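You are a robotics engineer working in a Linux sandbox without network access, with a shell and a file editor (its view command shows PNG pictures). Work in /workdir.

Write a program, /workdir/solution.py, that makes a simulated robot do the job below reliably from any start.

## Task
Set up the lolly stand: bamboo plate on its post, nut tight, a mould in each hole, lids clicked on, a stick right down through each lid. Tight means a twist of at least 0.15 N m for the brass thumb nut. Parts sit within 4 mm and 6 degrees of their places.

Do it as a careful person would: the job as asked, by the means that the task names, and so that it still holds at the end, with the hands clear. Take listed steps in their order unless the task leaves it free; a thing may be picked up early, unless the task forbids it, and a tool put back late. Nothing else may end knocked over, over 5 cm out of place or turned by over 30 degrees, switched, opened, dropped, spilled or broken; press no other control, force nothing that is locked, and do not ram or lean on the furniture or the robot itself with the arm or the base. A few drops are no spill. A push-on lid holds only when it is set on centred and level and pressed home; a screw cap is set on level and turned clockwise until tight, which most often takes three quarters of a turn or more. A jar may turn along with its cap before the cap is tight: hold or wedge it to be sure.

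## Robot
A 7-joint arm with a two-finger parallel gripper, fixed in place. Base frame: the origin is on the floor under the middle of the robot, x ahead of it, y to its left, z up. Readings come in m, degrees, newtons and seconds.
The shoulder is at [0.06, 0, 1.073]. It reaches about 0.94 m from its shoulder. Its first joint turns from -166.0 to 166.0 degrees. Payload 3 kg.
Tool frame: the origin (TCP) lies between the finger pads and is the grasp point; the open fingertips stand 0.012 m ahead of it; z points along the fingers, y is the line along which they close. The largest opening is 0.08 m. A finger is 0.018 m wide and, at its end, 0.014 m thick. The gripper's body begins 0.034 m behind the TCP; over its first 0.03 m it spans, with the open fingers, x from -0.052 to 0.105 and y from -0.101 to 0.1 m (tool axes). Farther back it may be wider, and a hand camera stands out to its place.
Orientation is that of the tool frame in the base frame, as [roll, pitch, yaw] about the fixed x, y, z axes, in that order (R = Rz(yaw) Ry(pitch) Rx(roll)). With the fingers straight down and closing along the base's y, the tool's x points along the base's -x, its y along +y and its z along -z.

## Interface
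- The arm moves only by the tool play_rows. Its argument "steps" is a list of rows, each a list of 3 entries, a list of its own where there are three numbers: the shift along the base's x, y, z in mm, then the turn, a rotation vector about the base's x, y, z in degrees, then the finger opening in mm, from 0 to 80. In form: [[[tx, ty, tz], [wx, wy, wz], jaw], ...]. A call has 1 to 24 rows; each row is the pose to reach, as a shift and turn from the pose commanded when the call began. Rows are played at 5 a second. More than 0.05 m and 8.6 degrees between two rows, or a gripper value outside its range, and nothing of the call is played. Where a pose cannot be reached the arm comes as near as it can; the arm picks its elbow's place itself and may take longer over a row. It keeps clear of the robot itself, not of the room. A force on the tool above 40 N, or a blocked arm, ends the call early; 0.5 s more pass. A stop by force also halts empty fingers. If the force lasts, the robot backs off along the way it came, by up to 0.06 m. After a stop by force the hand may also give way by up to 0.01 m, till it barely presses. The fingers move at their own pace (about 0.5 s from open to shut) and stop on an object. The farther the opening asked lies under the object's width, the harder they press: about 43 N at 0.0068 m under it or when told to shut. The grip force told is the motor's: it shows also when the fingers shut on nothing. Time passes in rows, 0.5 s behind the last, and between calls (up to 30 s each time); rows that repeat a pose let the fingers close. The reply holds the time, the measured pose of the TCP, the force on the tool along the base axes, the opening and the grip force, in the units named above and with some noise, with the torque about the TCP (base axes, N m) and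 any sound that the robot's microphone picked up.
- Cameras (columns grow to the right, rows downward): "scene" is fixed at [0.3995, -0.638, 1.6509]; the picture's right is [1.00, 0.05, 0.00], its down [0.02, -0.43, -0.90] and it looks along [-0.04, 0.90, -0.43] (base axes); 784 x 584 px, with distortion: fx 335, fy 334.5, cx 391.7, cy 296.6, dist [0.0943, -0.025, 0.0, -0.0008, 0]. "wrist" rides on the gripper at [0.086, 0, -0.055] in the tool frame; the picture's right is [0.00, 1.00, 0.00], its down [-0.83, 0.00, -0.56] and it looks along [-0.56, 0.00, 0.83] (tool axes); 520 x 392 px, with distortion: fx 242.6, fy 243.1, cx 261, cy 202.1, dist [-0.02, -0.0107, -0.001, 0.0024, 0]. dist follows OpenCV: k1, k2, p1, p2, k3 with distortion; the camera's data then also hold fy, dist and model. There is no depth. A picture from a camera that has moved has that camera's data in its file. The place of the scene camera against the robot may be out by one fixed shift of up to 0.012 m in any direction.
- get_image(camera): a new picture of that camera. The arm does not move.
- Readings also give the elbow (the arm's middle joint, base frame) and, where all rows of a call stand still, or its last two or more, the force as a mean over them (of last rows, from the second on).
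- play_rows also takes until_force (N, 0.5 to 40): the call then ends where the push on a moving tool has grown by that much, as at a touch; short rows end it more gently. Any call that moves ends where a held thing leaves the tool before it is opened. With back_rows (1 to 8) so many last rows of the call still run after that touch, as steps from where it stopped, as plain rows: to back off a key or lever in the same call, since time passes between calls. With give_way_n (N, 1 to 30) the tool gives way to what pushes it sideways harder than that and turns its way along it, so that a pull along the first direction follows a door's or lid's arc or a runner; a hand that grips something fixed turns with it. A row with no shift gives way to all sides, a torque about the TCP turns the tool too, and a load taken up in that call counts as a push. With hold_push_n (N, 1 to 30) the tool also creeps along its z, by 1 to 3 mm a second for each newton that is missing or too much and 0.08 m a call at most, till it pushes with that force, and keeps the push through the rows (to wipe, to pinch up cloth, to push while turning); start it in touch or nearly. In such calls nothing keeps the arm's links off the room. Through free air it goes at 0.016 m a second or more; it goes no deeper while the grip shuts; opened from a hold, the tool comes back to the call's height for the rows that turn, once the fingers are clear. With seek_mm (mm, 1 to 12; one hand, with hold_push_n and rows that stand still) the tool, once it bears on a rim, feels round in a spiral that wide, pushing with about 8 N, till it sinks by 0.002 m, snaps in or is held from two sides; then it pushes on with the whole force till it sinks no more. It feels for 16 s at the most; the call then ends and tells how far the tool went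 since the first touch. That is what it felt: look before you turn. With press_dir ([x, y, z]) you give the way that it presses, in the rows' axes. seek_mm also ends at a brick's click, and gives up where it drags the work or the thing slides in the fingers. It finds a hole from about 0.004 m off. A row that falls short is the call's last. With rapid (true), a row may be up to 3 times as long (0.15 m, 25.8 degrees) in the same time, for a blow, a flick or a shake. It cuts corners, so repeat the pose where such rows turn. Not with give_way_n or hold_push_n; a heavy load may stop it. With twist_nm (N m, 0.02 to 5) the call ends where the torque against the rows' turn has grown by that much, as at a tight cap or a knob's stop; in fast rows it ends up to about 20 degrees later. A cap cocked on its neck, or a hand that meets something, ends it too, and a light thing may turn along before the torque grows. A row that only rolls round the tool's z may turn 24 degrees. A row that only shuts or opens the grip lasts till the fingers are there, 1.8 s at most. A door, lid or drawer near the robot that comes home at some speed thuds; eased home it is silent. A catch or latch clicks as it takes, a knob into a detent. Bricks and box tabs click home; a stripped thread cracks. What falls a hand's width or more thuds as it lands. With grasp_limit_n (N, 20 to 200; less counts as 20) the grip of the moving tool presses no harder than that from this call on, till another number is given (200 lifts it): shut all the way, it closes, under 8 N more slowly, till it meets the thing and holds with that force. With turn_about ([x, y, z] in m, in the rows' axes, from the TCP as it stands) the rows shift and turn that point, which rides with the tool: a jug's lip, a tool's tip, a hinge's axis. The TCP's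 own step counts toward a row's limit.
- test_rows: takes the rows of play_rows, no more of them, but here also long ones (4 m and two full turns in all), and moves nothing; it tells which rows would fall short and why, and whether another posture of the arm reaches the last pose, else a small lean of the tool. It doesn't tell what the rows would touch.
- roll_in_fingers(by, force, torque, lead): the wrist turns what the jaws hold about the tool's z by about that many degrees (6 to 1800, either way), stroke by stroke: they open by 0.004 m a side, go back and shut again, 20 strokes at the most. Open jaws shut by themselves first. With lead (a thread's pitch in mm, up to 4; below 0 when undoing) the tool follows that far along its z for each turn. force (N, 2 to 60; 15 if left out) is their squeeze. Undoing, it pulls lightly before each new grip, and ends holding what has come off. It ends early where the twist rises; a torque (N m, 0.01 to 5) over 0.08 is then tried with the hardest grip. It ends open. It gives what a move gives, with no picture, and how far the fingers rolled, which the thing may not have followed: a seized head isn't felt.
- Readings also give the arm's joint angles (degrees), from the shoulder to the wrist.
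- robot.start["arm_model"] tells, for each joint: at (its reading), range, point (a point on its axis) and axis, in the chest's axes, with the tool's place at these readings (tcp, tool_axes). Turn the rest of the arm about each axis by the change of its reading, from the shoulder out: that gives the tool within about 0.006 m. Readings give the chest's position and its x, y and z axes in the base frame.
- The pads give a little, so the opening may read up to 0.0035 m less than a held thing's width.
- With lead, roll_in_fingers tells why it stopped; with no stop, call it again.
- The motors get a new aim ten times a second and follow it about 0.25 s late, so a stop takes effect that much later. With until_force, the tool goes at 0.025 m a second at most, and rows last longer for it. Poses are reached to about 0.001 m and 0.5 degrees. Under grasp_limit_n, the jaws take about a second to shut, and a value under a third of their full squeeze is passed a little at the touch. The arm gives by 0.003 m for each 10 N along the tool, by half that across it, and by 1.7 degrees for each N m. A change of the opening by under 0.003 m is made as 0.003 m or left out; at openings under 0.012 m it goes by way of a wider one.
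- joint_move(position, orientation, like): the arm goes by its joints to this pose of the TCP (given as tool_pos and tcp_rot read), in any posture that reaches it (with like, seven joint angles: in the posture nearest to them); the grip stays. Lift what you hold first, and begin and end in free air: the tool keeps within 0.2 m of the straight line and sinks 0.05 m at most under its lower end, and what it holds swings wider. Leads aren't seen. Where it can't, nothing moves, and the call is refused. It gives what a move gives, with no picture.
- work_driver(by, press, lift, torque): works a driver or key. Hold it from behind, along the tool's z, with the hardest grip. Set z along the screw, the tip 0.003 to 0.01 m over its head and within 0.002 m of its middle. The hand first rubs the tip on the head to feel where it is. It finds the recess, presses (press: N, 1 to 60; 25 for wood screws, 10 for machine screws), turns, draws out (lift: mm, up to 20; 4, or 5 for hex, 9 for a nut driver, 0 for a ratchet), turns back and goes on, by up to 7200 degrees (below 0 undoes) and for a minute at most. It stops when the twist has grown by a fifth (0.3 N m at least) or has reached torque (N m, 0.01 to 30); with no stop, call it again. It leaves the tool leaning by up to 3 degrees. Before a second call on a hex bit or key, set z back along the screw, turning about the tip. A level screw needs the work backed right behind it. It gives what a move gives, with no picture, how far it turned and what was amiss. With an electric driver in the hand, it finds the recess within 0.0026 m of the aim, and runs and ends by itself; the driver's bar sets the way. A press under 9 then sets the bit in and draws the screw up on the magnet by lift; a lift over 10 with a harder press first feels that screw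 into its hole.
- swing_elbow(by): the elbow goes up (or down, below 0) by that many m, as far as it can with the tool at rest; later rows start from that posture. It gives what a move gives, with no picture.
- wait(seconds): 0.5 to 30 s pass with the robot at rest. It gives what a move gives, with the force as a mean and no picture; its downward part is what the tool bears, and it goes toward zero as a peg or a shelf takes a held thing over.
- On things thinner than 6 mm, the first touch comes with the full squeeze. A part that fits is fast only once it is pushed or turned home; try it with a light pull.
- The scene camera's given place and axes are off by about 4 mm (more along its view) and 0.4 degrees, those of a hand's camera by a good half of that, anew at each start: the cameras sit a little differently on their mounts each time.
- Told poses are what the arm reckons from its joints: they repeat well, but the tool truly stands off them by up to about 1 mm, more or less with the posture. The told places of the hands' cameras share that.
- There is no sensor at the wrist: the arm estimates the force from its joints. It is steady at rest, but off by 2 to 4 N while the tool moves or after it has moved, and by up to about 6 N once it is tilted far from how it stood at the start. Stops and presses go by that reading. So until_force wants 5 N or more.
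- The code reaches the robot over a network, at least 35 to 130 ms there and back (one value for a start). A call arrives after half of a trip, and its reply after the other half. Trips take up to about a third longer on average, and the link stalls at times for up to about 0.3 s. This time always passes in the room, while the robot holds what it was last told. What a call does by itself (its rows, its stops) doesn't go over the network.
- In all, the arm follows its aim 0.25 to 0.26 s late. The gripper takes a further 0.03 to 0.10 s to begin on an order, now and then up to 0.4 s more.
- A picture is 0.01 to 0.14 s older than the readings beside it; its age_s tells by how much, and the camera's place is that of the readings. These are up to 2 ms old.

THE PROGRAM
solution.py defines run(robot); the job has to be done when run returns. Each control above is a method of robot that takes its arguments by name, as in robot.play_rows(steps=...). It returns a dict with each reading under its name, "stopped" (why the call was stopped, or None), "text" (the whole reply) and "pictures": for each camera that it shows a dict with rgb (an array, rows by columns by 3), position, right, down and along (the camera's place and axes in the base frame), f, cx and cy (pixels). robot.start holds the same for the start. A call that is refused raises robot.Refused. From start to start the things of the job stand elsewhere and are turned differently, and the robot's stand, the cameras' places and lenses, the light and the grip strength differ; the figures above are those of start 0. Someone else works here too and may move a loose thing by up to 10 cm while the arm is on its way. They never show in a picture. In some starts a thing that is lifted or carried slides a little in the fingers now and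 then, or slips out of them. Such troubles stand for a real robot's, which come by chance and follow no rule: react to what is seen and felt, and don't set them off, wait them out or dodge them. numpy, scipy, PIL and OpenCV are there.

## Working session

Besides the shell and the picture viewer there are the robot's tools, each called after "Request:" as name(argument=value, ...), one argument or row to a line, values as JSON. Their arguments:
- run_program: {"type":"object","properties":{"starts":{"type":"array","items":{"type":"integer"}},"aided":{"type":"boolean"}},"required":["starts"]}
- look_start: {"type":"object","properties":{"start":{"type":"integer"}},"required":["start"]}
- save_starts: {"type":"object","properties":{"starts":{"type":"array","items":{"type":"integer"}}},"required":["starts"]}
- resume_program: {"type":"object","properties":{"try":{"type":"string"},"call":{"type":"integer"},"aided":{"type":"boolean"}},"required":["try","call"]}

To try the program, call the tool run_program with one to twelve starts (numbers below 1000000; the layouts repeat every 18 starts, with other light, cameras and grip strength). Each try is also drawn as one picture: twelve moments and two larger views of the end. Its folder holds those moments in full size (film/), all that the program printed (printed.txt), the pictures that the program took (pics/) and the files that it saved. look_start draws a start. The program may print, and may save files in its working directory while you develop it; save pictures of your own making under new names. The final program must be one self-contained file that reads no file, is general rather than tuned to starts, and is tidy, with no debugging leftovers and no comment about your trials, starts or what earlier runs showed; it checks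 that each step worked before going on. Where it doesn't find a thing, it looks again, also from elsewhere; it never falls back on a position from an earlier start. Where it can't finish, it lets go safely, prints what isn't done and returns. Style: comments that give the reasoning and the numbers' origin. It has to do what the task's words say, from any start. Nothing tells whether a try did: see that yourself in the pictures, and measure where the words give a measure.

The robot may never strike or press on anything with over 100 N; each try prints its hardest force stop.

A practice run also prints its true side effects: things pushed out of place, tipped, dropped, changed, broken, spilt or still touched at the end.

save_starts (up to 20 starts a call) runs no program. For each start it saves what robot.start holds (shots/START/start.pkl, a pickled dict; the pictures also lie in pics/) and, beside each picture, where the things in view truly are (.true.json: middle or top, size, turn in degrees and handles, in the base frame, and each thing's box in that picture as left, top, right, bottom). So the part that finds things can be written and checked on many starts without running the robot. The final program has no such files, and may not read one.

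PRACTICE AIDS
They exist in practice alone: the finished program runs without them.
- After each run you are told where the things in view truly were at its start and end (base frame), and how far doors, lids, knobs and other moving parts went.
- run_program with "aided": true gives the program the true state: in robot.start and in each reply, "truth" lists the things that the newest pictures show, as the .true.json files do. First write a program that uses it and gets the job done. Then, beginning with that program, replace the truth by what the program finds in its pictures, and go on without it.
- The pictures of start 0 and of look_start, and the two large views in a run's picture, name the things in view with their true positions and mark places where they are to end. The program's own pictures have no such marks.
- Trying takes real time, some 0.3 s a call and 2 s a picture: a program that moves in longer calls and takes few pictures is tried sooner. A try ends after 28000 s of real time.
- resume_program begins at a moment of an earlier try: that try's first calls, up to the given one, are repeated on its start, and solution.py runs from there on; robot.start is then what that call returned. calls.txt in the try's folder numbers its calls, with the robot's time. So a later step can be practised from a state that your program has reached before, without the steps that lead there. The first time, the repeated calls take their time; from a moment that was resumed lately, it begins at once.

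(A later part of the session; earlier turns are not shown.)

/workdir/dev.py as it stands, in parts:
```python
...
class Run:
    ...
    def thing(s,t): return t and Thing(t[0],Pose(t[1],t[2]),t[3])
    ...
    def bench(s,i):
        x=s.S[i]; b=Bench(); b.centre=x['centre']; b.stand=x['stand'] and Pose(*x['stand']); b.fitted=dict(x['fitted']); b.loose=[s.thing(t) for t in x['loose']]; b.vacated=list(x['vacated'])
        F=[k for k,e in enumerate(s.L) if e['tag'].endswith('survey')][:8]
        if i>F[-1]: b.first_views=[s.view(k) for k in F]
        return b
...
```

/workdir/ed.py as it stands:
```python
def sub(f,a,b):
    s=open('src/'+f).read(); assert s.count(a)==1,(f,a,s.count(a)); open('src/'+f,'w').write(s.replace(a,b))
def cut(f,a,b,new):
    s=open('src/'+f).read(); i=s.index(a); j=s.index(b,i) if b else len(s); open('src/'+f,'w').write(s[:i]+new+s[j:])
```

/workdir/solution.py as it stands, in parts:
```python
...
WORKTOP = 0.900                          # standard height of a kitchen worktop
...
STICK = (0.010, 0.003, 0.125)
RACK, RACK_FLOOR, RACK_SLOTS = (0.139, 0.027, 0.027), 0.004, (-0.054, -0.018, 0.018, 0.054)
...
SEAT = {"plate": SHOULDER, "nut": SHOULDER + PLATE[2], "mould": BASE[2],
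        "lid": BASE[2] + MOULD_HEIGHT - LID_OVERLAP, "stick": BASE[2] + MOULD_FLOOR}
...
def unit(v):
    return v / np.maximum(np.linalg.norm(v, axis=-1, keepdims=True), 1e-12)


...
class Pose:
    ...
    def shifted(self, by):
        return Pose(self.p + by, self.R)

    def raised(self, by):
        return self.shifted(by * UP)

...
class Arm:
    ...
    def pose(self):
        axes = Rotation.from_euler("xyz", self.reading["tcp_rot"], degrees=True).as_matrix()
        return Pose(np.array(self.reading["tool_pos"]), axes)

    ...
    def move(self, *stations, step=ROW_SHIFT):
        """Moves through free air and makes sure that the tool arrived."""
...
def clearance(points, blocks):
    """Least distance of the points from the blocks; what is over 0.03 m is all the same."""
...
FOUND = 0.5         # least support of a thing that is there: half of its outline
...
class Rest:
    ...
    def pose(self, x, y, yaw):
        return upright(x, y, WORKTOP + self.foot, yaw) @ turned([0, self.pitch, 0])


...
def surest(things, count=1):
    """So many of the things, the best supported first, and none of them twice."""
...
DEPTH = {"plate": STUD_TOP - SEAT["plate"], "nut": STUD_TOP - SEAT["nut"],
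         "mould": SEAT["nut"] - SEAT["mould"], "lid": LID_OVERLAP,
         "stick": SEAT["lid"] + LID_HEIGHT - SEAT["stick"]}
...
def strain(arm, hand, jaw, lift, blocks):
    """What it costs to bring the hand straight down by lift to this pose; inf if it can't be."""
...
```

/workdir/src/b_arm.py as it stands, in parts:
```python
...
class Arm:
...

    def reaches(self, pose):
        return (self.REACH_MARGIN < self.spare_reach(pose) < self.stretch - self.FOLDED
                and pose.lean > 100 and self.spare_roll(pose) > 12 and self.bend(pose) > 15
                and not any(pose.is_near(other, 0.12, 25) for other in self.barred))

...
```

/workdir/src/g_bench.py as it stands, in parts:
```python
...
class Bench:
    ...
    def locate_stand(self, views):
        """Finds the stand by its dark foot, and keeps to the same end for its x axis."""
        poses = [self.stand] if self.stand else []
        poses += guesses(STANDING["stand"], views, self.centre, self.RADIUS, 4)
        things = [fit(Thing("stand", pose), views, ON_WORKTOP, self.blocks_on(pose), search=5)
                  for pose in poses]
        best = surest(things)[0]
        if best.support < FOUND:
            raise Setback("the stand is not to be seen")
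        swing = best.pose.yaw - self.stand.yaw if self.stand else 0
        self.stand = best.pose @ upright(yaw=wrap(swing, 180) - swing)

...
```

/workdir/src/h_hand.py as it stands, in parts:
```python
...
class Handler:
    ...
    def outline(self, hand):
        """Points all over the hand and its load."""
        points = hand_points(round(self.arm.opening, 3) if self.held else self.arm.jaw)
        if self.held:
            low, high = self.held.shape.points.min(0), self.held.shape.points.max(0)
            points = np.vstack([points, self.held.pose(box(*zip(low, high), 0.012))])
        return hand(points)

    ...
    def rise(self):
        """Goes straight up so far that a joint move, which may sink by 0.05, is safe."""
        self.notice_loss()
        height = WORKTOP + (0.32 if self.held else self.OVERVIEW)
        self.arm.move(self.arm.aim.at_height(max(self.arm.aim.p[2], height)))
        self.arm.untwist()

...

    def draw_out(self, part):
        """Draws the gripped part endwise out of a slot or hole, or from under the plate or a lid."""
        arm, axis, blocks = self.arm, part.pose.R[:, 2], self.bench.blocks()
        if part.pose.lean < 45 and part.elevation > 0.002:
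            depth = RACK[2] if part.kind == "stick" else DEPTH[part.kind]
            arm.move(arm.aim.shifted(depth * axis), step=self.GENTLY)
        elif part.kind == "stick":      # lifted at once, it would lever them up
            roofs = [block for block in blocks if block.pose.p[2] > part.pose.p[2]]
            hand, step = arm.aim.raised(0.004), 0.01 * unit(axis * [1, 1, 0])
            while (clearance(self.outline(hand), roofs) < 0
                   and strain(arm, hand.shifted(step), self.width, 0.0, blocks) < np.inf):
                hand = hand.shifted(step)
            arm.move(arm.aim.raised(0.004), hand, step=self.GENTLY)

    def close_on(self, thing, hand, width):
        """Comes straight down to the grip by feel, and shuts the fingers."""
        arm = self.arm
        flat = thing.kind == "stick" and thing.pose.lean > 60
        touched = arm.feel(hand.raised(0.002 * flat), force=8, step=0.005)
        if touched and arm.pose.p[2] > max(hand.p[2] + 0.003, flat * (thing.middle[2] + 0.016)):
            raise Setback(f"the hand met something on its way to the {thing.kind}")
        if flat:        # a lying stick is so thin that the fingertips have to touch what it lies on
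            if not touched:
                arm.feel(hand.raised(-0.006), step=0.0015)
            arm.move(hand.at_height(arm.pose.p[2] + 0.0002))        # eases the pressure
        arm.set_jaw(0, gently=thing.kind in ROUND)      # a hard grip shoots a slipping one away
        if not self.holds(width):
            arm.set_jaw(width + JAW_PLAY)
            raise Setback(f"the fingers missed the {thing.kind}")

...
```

```bash
cd /workdir && python - <<'E'
from ed import *
cut('h_hand.py','    def draw_out(','    def close_on(','''    def draw_out(self, part):
        """Draws the gripped part endwise out of a slot or hole, or from under plate and lids."""
        arm, axis, blocks = self.arm, part.pose.R[:, 2], self.bench.blocks()
        if part.pose.lean < 45 and part.elevation > 0.002:
            depth = RACK[2] if part.kind == "stick" else DEPTH[part.kind]
            arm.move(arm.aim.shifted(depth * axis), step=self.GENTLY)
        elif part.kind == "stick" and 45 < part.pose.lean < 135:    # else it would lever them up
            roofs = [block for block in blocks if block.pose.p[2] > part.pose.p[2]]
            hand, step = arm.aim.raised(0.004), 0.01 * unit(axis * [1, 1, 0])
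            while (clearance(self.outline(hand), roofs) < 0
                   and strain(arm, hand.shifted(step), self.width, 0.0, blocks) < np.inf):
                hand = hand.shifted(step)
            arm.move(arm.aim.raised(0.004), hand, step=self.GENTLY)

''')
sub('g_bench.py','''        best = surest(things)[0]
        if best.support < FOUND:
''','''        best = max(things, key=lambda thing: thing.support, default=None)
        if best is None or best.support < FOUND:
''')
E
python build.py; awk 'length>100{print FILENAME": "FNR": "$0}' src/[a-h]_*.py
cat > lint.py <<'E'
import ast,re,collections
s=open('solution.py').read(); t=ast.parse(s)
words=collections.Counter(n.id if isinstance(n,ast.Name) else n.attr for n in ast.walk(t) if isinstance(n,(ast.Name,ast.Attribute)) and isinstance(n.ctx,ast.Load))
for n in ast.walk(t):
    if isinstance(n,(ast.FunctionDef,ast.ClassDef)) and not words[n.name] and not n.name.startswith('__'): print('unused def',n.name)
    if isinstance(n,(ast.Import,ast.ImportFrom)):
        for a in n.names:
            if not words[a.asname or a.name]: print('unused import',a.name)
    if isinstance(n,(ast.Name,ast.Attribute)) and isinstance(n.ctx,ast.Store):
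        w=n.id if isinstance(n,ast.Name) else n.attr
        if not words[w] and w!='_': print('unused name',w,n.lineno)
    if isinstance(n,ast.FunctionDef):
        L={m.id for m in ast.walk(n) if isinstance(m,ast.Name) and isinstance(m.ctx,ast.Load)}
        for w in {m.id for m in ast.walk(n) if isinstance(m,ast.Name) and isinstance(m.ctx,ast.Store)}|{a.arg for a in n.args.args}:
            if w not in L and w not in('_','self'): print('unused local',w,n.name)
print([l for l in s.splitlines() if re.search(r'truth|open\(|pickle|trial|start \d|debug|TODO',l)], len(s.splitlines()))
E
python lint.py; grep -c "" solution.py; python -c "
import re
s=open('/workdir/solution.py').read(); print(re.findall(r'\n{4,}',s), re.findall(r'[ \t]+\n',s))"
```

```text
src/h_job.py: 122:         """Ends with a part in the hand, held so that it can go to this seat unless anyhow is set."""
unused def run
[] 2053
2053
[] []
```

```bash
cd /workdir && python - <<'E'
from ed import *
sub('h_job.py','"""Ends with a part in the hand, held so that it can go to this seat unless anyhow is set."""','"""Ends with a part in the hand, held anyhow or else so that it can go to this seat."""')
sub('h_hand.py','''        height = WORKTOP + (0.32 if self.held else self.OVERVIEW)
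''','''        laden = SEAT["stick"] + 2 * STICK[2] + 0.05     # a held stick over one in the stand
        height = WORKTOP + (laden if self.held else self.OVERVIEW)
''')
sub('b_arm.py','''    def reaches(self, pose):
''','''    def reaches(self, pose):
        """Whether the fingers point downwards, and elbow and wrist have a little to spare."""
''')
E
python build.py; awk 'length>100' solution.py; python lint.py; rm -rf src_033; cp -r src src_033; cp solution.py src_033/solution_033.py
```

```text
unused def run
[] 2055
```

Request:
run_program(
  starts=[36,37,38,39,40,41,42,43,44,45,46,47],
)

```text
start 36: the program ran to its end; ended at 813 s after 480 calls; force stops 0; side effects: none; picture: runs/033_start36/film.png
truly, at the start (base frame, m): lolly stand middle [0.493, 0.485, 0.933], turned -44.0 degrees; bamboo plate middle [0.427, 0.414, 0.904], turned -49.0 degrees; lolly mould middle [0.25, 0.513, 0.939], turned -85.0 degrees; lolly stick middle [0.748, 0.32, 0.967], turned 45.0 degrees; lolly mould middle [0.274, 0.661, 0.939], turned -71.0 degrees; lolly stick middle [0.724, 0.344, 0.967], turned 45.0 degrees; lolly mould middle [0.38, 0.614, 0.939], turned -54.0 degrees; lolly stick middle [0.697, 0.371, 0.967], turned 45.0 degrees; lolly mould middle [0.408, 0.694, 0.939], turned -12.0 degrees; lolly stick middle [0.671, 0.397, 0.967], turned 45.0 degrees; brass thumb nut middle [0.303, 0.428, 0.907], turned -86.0 degrees; slotted lid middle [0.575, 0.28, 0.911], turned -50.0 degrees; slotted lid middle [0.547, 0.209, 0.911], turned -54.0 degrees; slotted lid middle [0.629, 0.349, 0.911], turned -57.0 degrees; slotted lid middle [0.643, 0.231, 0.911], turned -60.0 degrees
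truly, at the end (base frame, m): lolly stand middle [0.493, 0.485, 0.933], turned -43.0 degrees; bamboo plate middle [0.493, 0.485, 0.95], turned -43.0 degrees; lolly mould middle [0.525, 0.457, 0.949], turned -26.0 degrees; lolly stick middle [0.427, 0.55, 0.977], turned 43.0 degrees; lolly mould middle [0.426, 0.55, 0.949], turned -16.0 degrees; lolly stick middle [0.463, 0.514, 0.976], turned 47.0 degrees; lolly mould middle [0.561, 0.421, 0.949], turned -79.0 degrees; lolly stick middle [0.525, 0.457, 0.976], turned 54.0 degrees; lolly mould middle [0.462, 0.514, 0.949], turned 45.0 degrees; lolly stick middle [0.562, 0.422, 0.977], turned 46.0 degrees; brass thumb nut middle [0.493, 0.485, 0.961], turned -113.0 degrees; slotted lid middle [0.561, 0.421, 0.991], turned -134.0 degrees; slotted lid middle [0.462, 0.514, 0.991], turned 47.0 degrees; slotted lid middle [0.426, 0.55, 0.991], turned -136.0 degrees; slotted lid middle [0.525, 0.457, 0.991], turned -126.0 degrees; dried date middle [0.678, 0.528, 0.915], turned -50.0 degrees
Setback: a move ended early (stopped in row 6: the held thing left the tool; the commanded pose is now the measured one)
The lolly stand is set up.

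start 37: the program ran to its end; ended at 732 s after 454 calls; force stops 0; side effects: none; picture: runs/033_start37/film.png
truly, at the start (base frame, m): lolly stand middle [0.324, 0.559, 0.933], turned -45.0 degrees; bamboo plate middle [0.26, 0.429, 0.904], turned -41.0 degrees; lolly mould middle [0.145, 0.576, 0.939], turned -83.0 degrees; lolly stick middle [0.571, 0.355, 0.967], turned 45.0 degrees; lolly mould middle [0.107, 0.682, 0.939], turned -29.0 degrees; lolly stick middle [0.548, 0.379, 0.967], turned 45.0 degrees; lolly mould middle [0.362, 0.707, 0.939], turned -44.0 degrees; lolly stick middle [0.52, 0.406, 0.967], turned 45.0 degrees; lolly mould middle [0.194, 0.68, 0.939], turned -119.0 degrees; lolly stick middle [0.495, 0.432, 0.967], turned 45.0 degrees; brass thumb nut middle [0.036, 0.627, 0.907], turned 36.0 degrees; slotted lid middle [0.374, 0.307, 0.911], turned -49.0 degrees; slotted lid middle [0.407, 0.21, 0.911], turned -51.0 degrees; slotted lid middle [0.423, 0.36, 0.911], turned -63.0 degrees; slotted lid middle [0.484, 0.288, 0.911], turned -66.0 degrees
truly, at the end (base frame, m): lolly stand middle [0.323, 0.559, 0.933], turned -44.0 degrees; bamboo plate middle [0.323, 0.559, 0.95], turned -44.0 degrees; lolly mould middle [0.352, 0.529, 0.949], turned -148.0 degrees; lolly stick middle [0.352, 0.529, 0.976], turned 45.0 degrees; lolly mould middle [0.256, 0.623, 0.949], turned -93.0 degrees; lolly stick middle [0.292, 0.588, 0.976], turned 46.0 degrees; lolly mould middle [0.292, 0.587, 0.949], turned -87.0 degrees; lolly stick middle [0.256, 0.624, 0.976], turned 45.0 degrees; lolly mould middle [0.389, 0.495, 0.949], turned -133.0 degrees; lolly stick middle [0.388, 0.494, 0.977], turned 46.0 degrees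; brass thumb nut middle [0.323, 0.559, 0.961], turned 11.0 degrees; slotted lid middle [0.352, 0.529, 0.991], turned 47.0 degrees; slotted lid middle [0.256, 0.623, 0.991], turned 45.0 degrees; slotted lid middle [0.389, 0.495, 0.991], turned -135.0 degrees; slotted lid middle [0.292, 0.587, 0.991], turned -133.0 degrees; dried date middle [0.501, 0.563, 0.915], turned -50.0 degrees
The lolly stand is set up.

start 38: the program ran to its end; ended at 726 s after 450 calls; force stops 0; side effects: none; picture: runs/033_start38/film.png
truly, at the start (base frame, m): lolly stand middle [0.153, 0.527, 0.933], turned -22.0 degrees; bamboo plate middle [0.182, 0.345, 0.904], turned 0.0 degrees; lolly mould middle [-0.039, 0.453, 0.939], turned -1.0 degrees; lolly stick middle [0.452, 0.555, 0.967], turned 90.0 degrees; lolly mould middle [-0.079, 0.377, 0.939], turned 21.0 degrees; lolly stick middle [0.42, 0.555, 0.967], turned 90.0 degrees; lolly mould middle [0.001, 0.719, 0.939], turned -13.0 degrees; lolly stick middle [0.38, 0.555, 0.967], turned 90.0 degrees; lolly mould middle [-0.034, 0.517, 0.939], turned 75.0 degrees; lolly stick middle [0.344, 0.555, 0.967], turned 90.0 degrees; brass thumb nut middle [0.122, 0.41, 0.907], turned -4.0 degrees; slotted lid middle [0.362, 0.363, 0.911], turned 8.0 degrees; slotted lid middle [0.446, 0.401, 0.911], turned -19.0 degrees; slotted lid middle [0.347, 0.459, 0.911], turned 0.0 degrees; slotted lid middle [0.407, 0.469, 0.911], turned 9.0 degrees; drinking glass middle [0.14, 0.695, 0.955], turned 0.0 degrees
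truly, at the end (base frame, m): lolly stand middle [0.153, 0.526, 0.933], turned -22.0 degrees; bamboo plate middle [0.152, 0.526, 0.95], turned 158.0 degrees; lolly mould middle [0.191, 0.509, 0.949], turned -63.0 degrees; lolly stick middle [0.066, 0.561, 0.977], turned 68.0 degrees; lolly mould middle [0.065, 0.56, 0.949], turned -41.0 degrees; lolly stick middle [0.112, 0.543, 0.977], turned 67.0 degrees; lolly mould middle [0.112, 0.541, 0.949], turned -55.0 degrees; lolly stick middle [0.191, 0.51, 0.977], turned 69.0 degrees; lolly mould middle [0.238, 0.491, 0.949], turned 63.0 degrees; lolly stick middle [0.239, 0.491, 0.976], turned 69.0 degrees; brass thumb nut middle [0.153, 0.526, 0.961], turned -36.0 degrees; slotted lid middle [0.238, 0.491, 0.991], turned 68.0 degrees; slotted lid middle [0.191, 0.509, 0.991], turned -112.0 degrees; slotted lid middle [0.065, 0.56, 0.991], turned 67.0 degrees; slotted lid middle [0.112, 0.541, 0.991], turned 68.0 degrees; dried date middle [0.256, 0.652, 0.915], turned -5.0 degrees
The lolly stand is set up.

start 39: the program ran to its end; ended at 822 s after 482 calls; force stops 0; side effects: none; picture: runs/033_start39/film.png
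truly, at the start (base frame, m): lolly stand middle [0.679, 0.025, 0.933], turned -87.0 degrees; bamboo plate middle [0.591, -0.014, 0.904], turned -90.0 degrees; lolly mould middle [0.569, 0.149, 0.939], turned -27.0 degrees; lolly stick middle [0.755, -0.302, 0.967], turned 0.0 degrees; lolly mould middle [0.634, 0.22, 0.939], turned 111.0 degrees; lolly stick middle [0.755, -0.27, 0.967], turned 0.0 degrees; lolly mould middle [0.791, 0.058, 0.939], turned -21.0 degrees; lolly stick middle [0.755, -0.23, 0.967], turned 0.0 degrees; lolly mould middle [0.706, 0.238, 0.939], turned -93.0 degrees; lolly stick middle [0.755, -0.194, 0.967], turned 0.0 degrees; brass thumb nut middle [0.556, 0.243, 0.907], turned -146.0 degrees; slotted lid middle [0.548, -0.197, 0.911], turned -119.0 degrees; slotted lid middle [0.571, -0.296, 0.911], turned -101.0 degrees; slotted lid middle [0.637, -0.203, 0.911], turned -55.0 degrees; slotted lid middle [0.702, -0.291, 0.911], turned -90.0 degrees
truly, at the end (base frame, m): lolly stand middle [0.679, 0.025, 0.933], turned -87.0 degrees; bamboo plate middle [0.679, 0.025, 0.95], turned -87.0 degrees; lolly mould middle [0.682, -0.017, 0.949], turned -84.0 degrees; lolly stick middle [0.674, 0.119, 0.977], turned 3.0 degrees; lolly mould middle [0.676, 0.067, 0.949], turned 53.0 degrees; lolly stick middle [0.677, 0.066, 0.977], turned 2.0 degrees; lolly mould middle [0.685, -0.067, 0.949], turned -17.0 degrees; lolly stick middle [0.683, -0.017, 0.977], turned 3.0 degrees; lolly mould middle [0.673, 0.118, 0.949], turned -151.0 degrees; lolly stick middle [0.686, -0.066, 0.977], turned 3.0 degrees; brass thumb nut middle [0.679, 0.025, 0.961], turned -165.0 degrees; slotted lid middle [0.682, -0.017, 0.991], turned -177.0 degrees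; slotted lid middle [0.676, 0.067, 0.991], turned -177.0 degrees; slotted lid middle [0.685, -0.067, 0.992], turned 4.0 degrees; slotted lid middle [0.673, 0.118, 0.991], turned 3.0 degrees; dried date middle [0.852, -0.106, 0.915], turned -95.0 degrees
Setback: the fingers missed the lid
The lolly stand is set up.

start 40: the program ran to its end; ended at 795 s after 485 calls; force stops 0; side effects: none; picture: runs/033_start40/film.png
truly, at the start (base frame, m): lolly stand middle [0.307, 0.529, 0.933], turned -56.0 degrees; bamboo plate middle [0.258, 0.422, 0.904], turned -48.0 degrees; lolly mould middle [0.077, 0.622, 0.939], turned 75.0 degrees; lolly stick middle [0.571, 0.356, 0.967], turned 45.0 degrees; lolly mould middle [0.106, 0.701, 0.939], turned -62.0 degrees; lolly stick middle [0.548, 0.379, 0.967], turned 45.0 degrees; lolly mould middle [0.4, 0.779, 0.939], turned 128.0 degrees; lolly stick middle [0.52, 0.406, 0.967], turned 45.0 degrees; lolly mould middle [0.182, 0.723, 0.939], turned -112.0 degrees; lolly stick middle [0.494, 0.432, 0.967], turned 45.0 degrees; brass thumb nut middle [0.13, 0.545, 0.907], turned -39.0 degrees; slotted lid middle [0.384, 0.312, 0.911], turned -35.0 degrees; slotted lid middle [0.44, 0.235, 0.911], turned -22.0 degrees; slotted lid middle [0.429, 0.382, 0.911], turned -31.0 degrees; slotted lid middle [0.506, 0.301, 0.911], turned -44.0 degrees; teaspoon middle [0.604, 0.435, 0.907], turned -37.0 degrees
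truly, at the end (base frame, m): lolly stand middle [0.307, 0.529, 0.933], turned -56.0 degrees; bamboo plate middle [0.307, 0.529, 0.95], turned -56.0 degrees; lolly mould middle [0.331, 0.495, 0.949], turned 23.0 degrees; lolly stick middle [0.256, 0.608, 0.976], turned 32.0 degrees; lolly mould middle [0.284, 0.565, 0.949], turned -118.0 degrees; lolly stick middle [0.285, 0.566, 0.977], turned 35.0 degrees; lolly mould middle [0.256, 0.607, 0.949], turned 88.0 degrees; lolly stick middle [0.332, 0.496, 0.977], turned 36.0 degrees; lolly mould middle [0.36, 0.452, 0.949], turned -102.0 degrees; lolly stick middle [0.359, 0.452, 0.977], turned 40.0 degrees; brass thumb nut middle [0.307, 0.529, 0.961], turned -49.0 degrees; slotted lid middle [0.36, 0.452, 0.991], turned -140.0 degrees; slotted lid middle [0.284, 0.565, 0.991], turned 35.0 degrees; slotted lid middle [0.256, 0.607, 0.991], turned 33.0 degrees; slotted lid middle [0.331, 0.495, 0.991], turned 37.0 degrees; dried date middle [0.501, 0.563, 0.915], turned -50.0 degrees
The lolly stand is set up.

start 41: the program ran to its end; ended at 845 s after 482 calls; force stops 0; side effects: none; picture: runs/033_start41/film.png
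truly, at the start (base frame, m): lolly stand middle [0.472, 0.647, 0.933], turned -44.0 degrees; bamboo plate middle [0.413, 0.517, 0.904], turned -66.0 degrees; lolly mould middle [0.295, 0.693, 0.939], turned -105.0 degrees; lolly stick middle [0.712, 0.426, 0.967], turned 45.0 degrees; lolly mould middle [0.188, 0.81, 0.939], turned 103.0 degrees; lolly stick middle [0.689, 0.45, 0.967], turned 45.0 degrees; lolly mould middle [0.246, 0.742, 0.939], turned 150.0 degrees; lolly stick middle [0.661, 0.477, 0.967], turned 45.0 degrees; lolly mould middle [0.394, 0.81, 0.939], turned -102.0 degrees; lolly stick middle [0.636, 0.503, 0.967], turned 45.0 degrees; brass thumb nut middle [0.229, 0.629, 0.907], turned -102.0 degrees; slotted lid middle [0.515, 0.366, 0.911], turned -43.0 degrees; slotted lid middle [0.579, 0.278, 0.911], turned -41.0 degrees; slotted lid middle [0.577, 0.43, 0.911], turned -36.0 degrees; slotted lid middle [0.63, 0.329, 0.911], turned -61.0 degrees
truly, at the end (base frame, m): lolly stand middle [0.471, 0.647, 0.933], turned -44.0 degrees; bamboo plate middle [0.471, 0.647, 0.95], turned -44.0 degrees; lolly mould middle [0.537, 0.582, 0.949], turned -109.0 degrees; lolly stick middle [0.404, 0.711, 0.976], turned 52.0 degrees; lolly mould middle [0.403, 0.711, 0.949], turned 120.0 degrees; lolly stick middle [0.44, 0.676, 0.976], turned 46.0 degrees; lolly mould middle [0.5, 0.617, 0.949], turned 95.0 degrees; lolly stick middle [0.501, 0.618, 0.976], turned 45.0 degrees; lolly mould middle [0.44, 0.676, 0.949], turned -176.0 degrees; lolly stick middle [0.537, 0.583, 0.976], turned 45.0 degrees; brass thumb nut middle [0.471, 0.647, 0.961], turned -136.0 degrees; slotted lid middle [0.5, 0.617, 0.991], turned -135.0 degrees; slotted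 lid middle [0.403, 0.711, 0.991], turned -127.0 degrees; slotted lid middle [0.537, 0.582, 0.991], turned 46.0 degrees; slotted lid middle [0.44, 0.676, 0.991], turned -134.0 degrees; dried date middle [0.642, 0.634, 0.915], turned -50.0 degrees
Setback: the hand met something on its way to the plate
The lolly stand is set up.

start 42: the program ran to its end; ended at 807 s after 492 calls; force stops 0; side effects: none; picture: runs/033_start42/film.png
truly, at the start (base frame, m): lolly stand middle [0.364, 0.598, 0.933], turned -45.0 degrees; bamboo plate middle [0.309, 0.471, 0.904], turned -48.0 degrees; lolly mould middle [0.256, 0.781, 0.939], turned -39.0 degrees; lolly stick middle [0.642, 0.426, 0.967], turned 45.0 degrees; lolly mould middle [0.189, 0.68, 0.939], turned 31.0 degrees; lolly stick middle [0.618, 0.449, 0.967], turned 45.0 degrees; lolly mould middle [0.439, 0.662, 0.939], turned 137.0 degrees; lolly stick middle [0.591, 0.477, 0.967], turned 45.0 degrees; lolly mould middle [0.184, 0.804, 0.939], turned 33.0 degrees; lolly stick middle [0.565, 0.502, 0.967], turned 45.0 degrees; brass thumb nut middle [0.182, 0.614, 0.907], turned -48.0 degrees; slotted lid middle [0.45, 0.373, 0.911], turned -62.0 degrees; slotted lid middle [0.626, 0.359, 0.911], turned -46.0 degrees; slotted lid middle [0.497, 0.475, 0.911], turned -34.0 degrees; slotted lid middle [0.553, 0.388, 0.911], turned -22.0 degrees
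truly, at the end (base frame, m): lolly stand middle [0.363, 0.596, 0.933], turned -45.0 degrees; bamboo plate middle [0.363, 0.597, 0.95], turned -45.0 degrees; lolly mould middle [0.332, 0.626, 0.949], turned -102.0 degrees; lolly stick middle [0.298, 0.664, 0.977], turned 55.0 degrees; lolly mould middle [0.393, 0.567, 0.949], turned -25.0 degrees; lolly stick middle [0.333, 0.626, 0.976], turned 44.0 degrees; lolly mould middle [0.428, 0.53, 0.949], turned 132.0 degrees; lolly stick middle [0.393, 0.568, 0.976], turned 44.0 degrees; lolly mould middle [0.297, 0.663, 0.949], turned -42.0 degrees; lolly stick middle [0.429, 0.531, 0.977], turned 44.0 degrees; brass thumb nut middle [0.363, 0.596, 0.961], turned -76.0 degrees; slotted lid middle [0.428, 0.53, 0.991], turned -136.0 degrees; slotted lid middle [0.332, 0.626, 0.991], turned -135.0 degrees; slotted lid middle [0.297, 0.663, 0.992], turned 55.0 degrees; slotted lid middle [0.393, 0.567, 0.991], turned 44.0 degrees; dried date middle [0.572, 0.634, 0.915], turned -50.0 degrees
The lolly stand is set up.

start 43: the program ran to its end; ended at 736 s after 446 calls; force stops 0; side effects: none; picture: runs/033_start43/film.png
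truly, at the start (base frame, m): lolly stand middle [0.361, 0.551, 0.933], turned -47.0 degrees; bamboo plate middle [0.254, 0.425, 0.904], turned -41.0 degrees; lolly mould middle [0.119, 0.601, 0.939], turned -35.0 degrees; lolly stick middle [0.571, 0.355, 0.967], turned 45.0 degrees; lolly mould middle [0.085, 0.666, 0.939], turned 152.0 degrees; lolly stick middle [0.548, 0.379, 0.967], turned 45.0 degrees; lolly mould middle [0.261, 0.706, 0.939], turned 119.0 degrees; lolly stick middle [0.52, 0.406, 0.967], turned 45.0 degrees; lolly mould middle [0.153, 0.696, 0.939], turned -126.0 degrees; lolly stick middle [0.495, 0.432, 0.967], turned 45.0 degrees; brass thumb nut middle [0.187, 0.609, 0.907], turned 162.0 degrees; slotted lid middle [0.374, 0.299, 0.911], turned -41.0 degrees; slotted lid middle [0.438, 0.255, 0.911], turned -63.0 degrees; slotted lid middle [0.389, 0.402, 0.911], turned -45.0 degrees; slotted lid middle [0.462, 0.353, 0.911], turned -67.0 degrees; teaspoon middle [0.605, 0.435, 0.907], turned -37.0 degrees
truly, at the end (base frame, m): lolly stand middle [0.361, 0.55, 0.933], turned -47.0 degrees; bamboo plate middle [0.362, 0.55, 0.95], turned -47.0 degrees; lolly mould middle [0.39, 0.52, 0.949], turned -101.0 degrees; lolly stick middle [0.299, 0.618, 0.977], turned 45.0 degrees; lolly mould middle [0.298, 0.617, 0.949], turned 96.0 degrees; lolly stick middle [0.334, 0.58, 0.977], turned 43.0 degrees; lolly mould middle [0.425, 0.483, 0.949], turned 92.0 degrees; lolly stick middle [0.39, 0.52, 0.976], turned 45.0 degrees; lolly mould middle [0.333, 0.58, 0.949], turned 178.0 degrees; lolly stick middle [0.426, 0.483, 0.976], turned 44.0 degrees; brass thumb nut middle [0.361, 0.55, 0.961], turned 143.0 degrees; slotted lid middle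 [0.333, 0.58, 0.991], turned 44.0 degrees; slotted lid middle [0.298, 0.617, 0.991], turned -135.0 degrees; slotted lid middle [0.425, 0.483, 0.991], turned -136.0 degrees; slotted lid middle [0.39, 0.52, 0.991], turned -135.0 degrees; dried date middle [0.501, 0.563, 0.915], turned -50.0 degrees
The lolly stand is set up.

start 44: the program ran to its end; ended at 791 s after 472 calls; force stops 0; side effects: none; picture: runs/033_start44/film.png
truly, at the start (base frame, m): lolly stand middle [0.488, 0.48, 0.933], turned -47.0 degrees; bamboo plate middle [0.356, 0.345, 0.904], turned -43.0 degrees; lolly mould middle [0.37, 0.599, 0.939], turned 6.0 degrees; lolly stick middle [0.712, 0.285, 0.967], turned 45.0 degrees; lolly mould middle [0.188, 0.531, 0.939], turned 25.0 degrees; lolly stick middle [0.689, 0.308, 0.967], turned 45.0 degrees; lolly mould middle [0.492, 0.672, 0.939], turned 148.0 degrees; lolly stick middle [0.661, 0.336, 0.967], turned 45.0 degrees; lolly mould middle [0.239, 0.572, 0.939], turned 120.0 degrees; lolly stick middle [0.636, 0.361, 0.967], turned 45.0 degrees; brass thumb nut middle [0.231, 0.451, 0.907], turned 9.0 degrees; slotted lid middle [0.53, 0.249, 0.911], turned -30.0 degrees; slotted lid middle [0.584, 0.18, 0.911], turned -24.0 degrees; slotted lid middle [0.577, 0.312, 0.911], turned -28.0 degrees; slotted lid middle [0.635, 0.232, 0.911], turned -47.0 degrees
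truly, at the end (base frame, m): lolly stand middle [0.487, 0.48, 0.933], turned -47.0 degrees; bamboo plate middle [0.487, 0.481, 0.95], turned -47.0 degrees; lolly mould middle [0.549, 0.413, 0.949], turned 9.0 degrees; lolly stick middle [0.423, 0.549, 0.977], turned 43.0 degrees; lolly mould middle [0.423, 0.548, 0.949], turned -32.0 degrees; lolly stick middle [0.458, 0.511, 0.976], turned 44.0 degrees; lolly mould middle [0.517, 0.45, 0.949], turned 112.0 degrees; lolly stick middle [0.517, 0.451, 0.977], turned 44.0 degrees; lolly mould middle [0.458, 0.51, 0.949], turned 63.0 degrees; lolly stick middle [0.55, 0.413, 0.977], turned 43.0 degrees; brass thumb nut middle [0.487, 0.48, 0.961], turned -20.0 degrees; slotted lid middle [0.517, 0.45, 0.991], turned 44.0 degrees; slotted lid middle [0.423, 0.548, 0.991], turned 43.0 degrees; slotted lid middle [0.549, 0.413, 0.991], turned 43.0 degrees; slotted lid middle [0.458, 0.51, 0.991], turned 44.0 degrees; dried date middle [0.642, 0.492, 0.915], turned -50.0 degrees
Setback: a move ended early (stopped in row 3: the held thing left the tool; the commanded pose is now the measured one)
The lolly stand is set up.

start 45: the program ran to its end; ended at 995 s after 534 calls; force stops 0; side effects: none; picture: runs/033_start45/film.png
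truly, at the start (base frame, m): lolly stand middle [0.338, 0.485, 0.933], turned -45.0 degrees; bamboo plate middle [0.271, 0.398, 0.904], turned -52.0 degrees; lolly mould middle [0.216, 0.623, 0.939], turned -26.0 degrees; lolly stick middle [0.606, 0.32, 0.967], turned 45.0 degrees; lolly mould middle [0.138, 0.678, 0.939], turned 118.0 degrees; lolly stick middle [0.583, 0.343, 0.967], turned 45.0 degrees; lolly mould middle [0.388, 0.71, 0.939], turned -16.0 degrees; lolly stick middle [0.555, 0.371, 0.967], turned 45.0 degrees; lolly mould middle [0.187, 0.729, 0.939], turned -23.0 degrees; lolly stick middle [0.53, 0.397, 0.967], turned 45.0 degrees; brass thumb nut middle [0.121, 0.522, 0.907], turned 108.0 degrees; slotted lid middle [0.406, 0.283, 0.911], turned -54.0 degrees; slotted lid middle [0.42, 0.206, 0.911], turned -62.0 degrees; slotted lid middle [0.472, 0.325, 0.911], turned -34.0 degrees; slotted lid middle [0.533, 0.231, 0.911], turned -34.0 degrees
truly, at the end (base frame, m): lolly stand middle [0.338, 0.485, 0.933], turned -45.0 degrees; bamboo plate middle [0.338, 0.485, 0.95], turned -45.0 degrees; lolly mould middle [0.404, 0.419, 0.949], turned -22.0 degrees; lolly stick middle [0.273, 0.552, 0.976], turned 45.0 degrees; lolly mould middle [0.309, 0.514, 0.949], turned 61.0 degrees; lolly stick middle [0.309, 0.515, 0.977], turned 45.0 degrees; lolly mould middle [0.367, 0.455, 0.949], turned -1.0 degrees; lolly stick middle [0.368, 0.455, 0.976], turned 44.0 degrees; lolly mould middle [0.273, 0.551, 0.949], turned 41.0 degrees; lolly stick middle [0.404, 0.42, 0.977], turned 51.0 degrees; brass thumb nut middle [0.338, 0.485, 0.961], turned 31.0 degrees; slotted lid middle [0.404, 0.419, 0.991], turned -129.0 degrees; slotted lid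 middle [0.309, 0.514, 0.991], turned -135.0 degrees; slotted lid middle [0.367, 0.455, 0.991], turned 45.0 degrees; slotted lid middle [0.273, 0.551, 0.991], turned 46.0 degrees; dried date middle [0.536, 0.528, 0.915], turned -50.0 degrees
Setback: a move ended early (stopped in row 7: the held thing left the tool; the commanded pose is now the measured one)
Setback: a move ended early (stopped in row 6: the held thing left the tool; the commanded pose is now the measured one)
The lolly stand is set up.

start 46: the program ran to its end; ended at 752 s after 453 calls; force stops 0; side effects: none; picture: runs/033_start46/film.png
truly, at the start (base frame, m): lolly stand middle [0.406, 0.622, 0.933], turned -39.0 degrees; bamboo plate middle [0.31, 0.476, 0.904], turned -41.0 degrees; lolly mould middle [0.214, 0.638, 0.939], turned -118.0 degrees; lolly stick middle [0.642, 0.426, 0.967], turned 45.0 degrees; lolly mould middle [0.218, 0.818, 0.939], turned 10.0 degrees; lolly stick middle [0.618, 0.449, 0.967], turned 45.0 degrees; lolly mould middle [0.243, 0.752, 0.939], turned 15.0 degrees; lolly stick middle [0.591, 0.477, 0.967], turned 45.0 degrees; lolly mould middle [0.11, 0.859, 0.939], turned -69.0 degrees; lolly stick middle [0.565, 0.502, 0.967], turned 45.0 degrees; brass thumb nut middle [0.13, 0.656, 0.907], turned -171.0 degrees; slotted lid middle [0.427, 0.366, 0.911], turned -43.0 degrees; slotted lid middle [0.469, 0.279, 0.911], turned -45.0 degrees; slotted lid middle [0.421, 0.477, 0.911], turned -50.0 degrees; slotted lid middle [0.532, 0.386, 0.911], turned -64.0 degrees
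truly, at the end (base frame, m): lolly stand middle [0.406, 0.622, 0.933], turned -39.0 degrees; bamboo plate middle [0.406, 0.622, 0.95], turned -39.0 degrees; lolly mould middle [0.477, 0.563, 0.949], turned -137.0 degrees; lolly stick middle [0.334, 0.68, 0.977], turned 52.0 degrees; lolly mould middle [0.372, 0.648, 0.949], turned -79.0 degrees; lolly stick middle [0.373, 0.648, 0.977], turned 51.0 degrees; lolly mould middle [0.439, 0.594, 0.949], turned -45.0 degrees; lolly stick middle [0.439, 0.594, 0.976], turned 52.0 degrees; lolly mould middle [0.334, 0.679, 0.949], turned -139.0 degrees; lolly stick middle [0.477, 0.562, 0.976], turned 51.0 degrees; brass thumb nut middle [0.406, 0.622, 0.961], turned 163.0 degrees; slotted lid middle [0.439, 0.594, 0.991], turned 51.0 degrees; slotted lid middle [0.334, 0.679, 0.991], turned 52.0 degrees; slotted lid middle [0.477, 0.563, 0.991], turned -129.0 degrees; slotted lid middle [0.372, 0.648, 0.991], turned -129.0 degrees; dried date middle [0.572, 0.634, 0.915], turned -50.0 degrees
The lolly stand is set up.

start 47: the program ran to its end; ended at 804 s after 482 calls; force stops 0; side effects: none; picture: runs/033_start47/film.png
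truly, at the start (base frame, m): lolly stand middle [0.467, 0.591, 0.933], turned -50.0 degrees; bamboo plate middle [0.355, 0.461, 0.904], turned -46.0 degrees; lolly mould middle [0.216, 0.685, 0.939], turned -35.0 degrees; lolly stick middle [0.677, 0.391, 0.967], turned 45.0 degrees; lolly mould middle [0.173, 0.738, 0.939], turned 36.0 degrees; lolly stick middle [0.654, 0.414, 0.967], turned 45.0 degrees; lolly mould middle [0.311, 0.616, 0.939], turned 42.0 degrees; lolly stick middle [0.626, 0.442, 0.967], turned 45.0 degrees; lolly mould middle [0.318, 0.763, 0.939], turned -1.0 degrees; lolly stick middle [0.601, 0.467, 0.967], turned 45.0 degrees; brass thumb nut middle [0.178, 0.548, 0.907], turned 27.0 degrees; slotted lid middle [0.481, 0.444, 0.911], turned -47.0 degrees; slotted lid middle [0.477, 0.298, 0.911], turned -24.0 degrees; slotted lid middle [0.509, 0.363, 0.911], turned -30.0 degrees; slotted lid middle [0.582, 0.319, 0.911], turned -50.0 degrees
truly, at the end (base frame, m): lolly stand middle [0.467, 0.59, 0.933], turned -50.0 degrees; bamboo plate middle [0.467, 0.59, 0.95], turned -49.0 degrees; lolly mould middle [0.493, 0.557, 0.949], turned -55.0 degrees; lolly stick middle [0.407, 0.659, 0.976], turned 8.0 degrees; lolly mould middle [0.406, 0.659, 0.949], turned -13.0 degrees; lolly stick middle [0.439, 0.621, 0.976], turned 40.0 degrees; lolly mould middle [0.526, 0.518, 0.949], turned 22.0 degrees; lolly stick middle [0.494, 0.558, 0.977], turned 40.0 degrees; lolly mould middle [0.439, 0.621, 0.949], turned -72.0 degrees; lolly stick middle [0.526, 0.519, 0.976], turned 38.0 degrees; brass thumb nut middle [0.467, 0.59, 0.961], turned 4.0 degrees; slotted lid middle [0.526, 0.518, 0.991], turned -141.0 degrees; slotted lid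 middle [0.439, 0.621, 0.991], turned 40.0 degrees; slotted lid middle [0.493, 0.557, 0.991], turned 40.0 degrees; slotted lid middle [0.406, 0.659, 0.991], turned -172.0 degrees; dried date middle [0.607, 0.598, 0.915], turned -50.0 degrees
Setback: a move ended early (stopped in row 8: the held thing left the tool; the commanded pose is now the measured one)
The lolly stand is set up.
```

```bash
cd /workdir && ls runs/033_start42 runs/033_start42/film | tr '\n' ' '; echo; sed -n '1,3p;95,98p' runs/033_start42/calls.txt | cut -c1-200; grep -ci "snap\|heard" runs/033_start42/calls.txt; python -c "
from PIL import Image; print(Image.open('runs/033_start42/film.png').size)"
```

```text
runs/033_start42: calls.txt film film.png pics printed.txt solution.py  runs/033_start42/film: 00_0s.png 01_35s.png 02_78s.png 03_121s.png 04_153s.png 05_197s.png 06_245s.png 07_302s.png 08_377s.png 09_525s.png 10_652s.png 11_807s.png 
1 2.4 s play_rows
2 2.5 s get_image
3 13.1 s play_rows
95 186.7 s play_rows
96 188.0 s play_rows
97 191.4 s play_rows
98 192.4 s play_rows
0
(1280, 1000)
```

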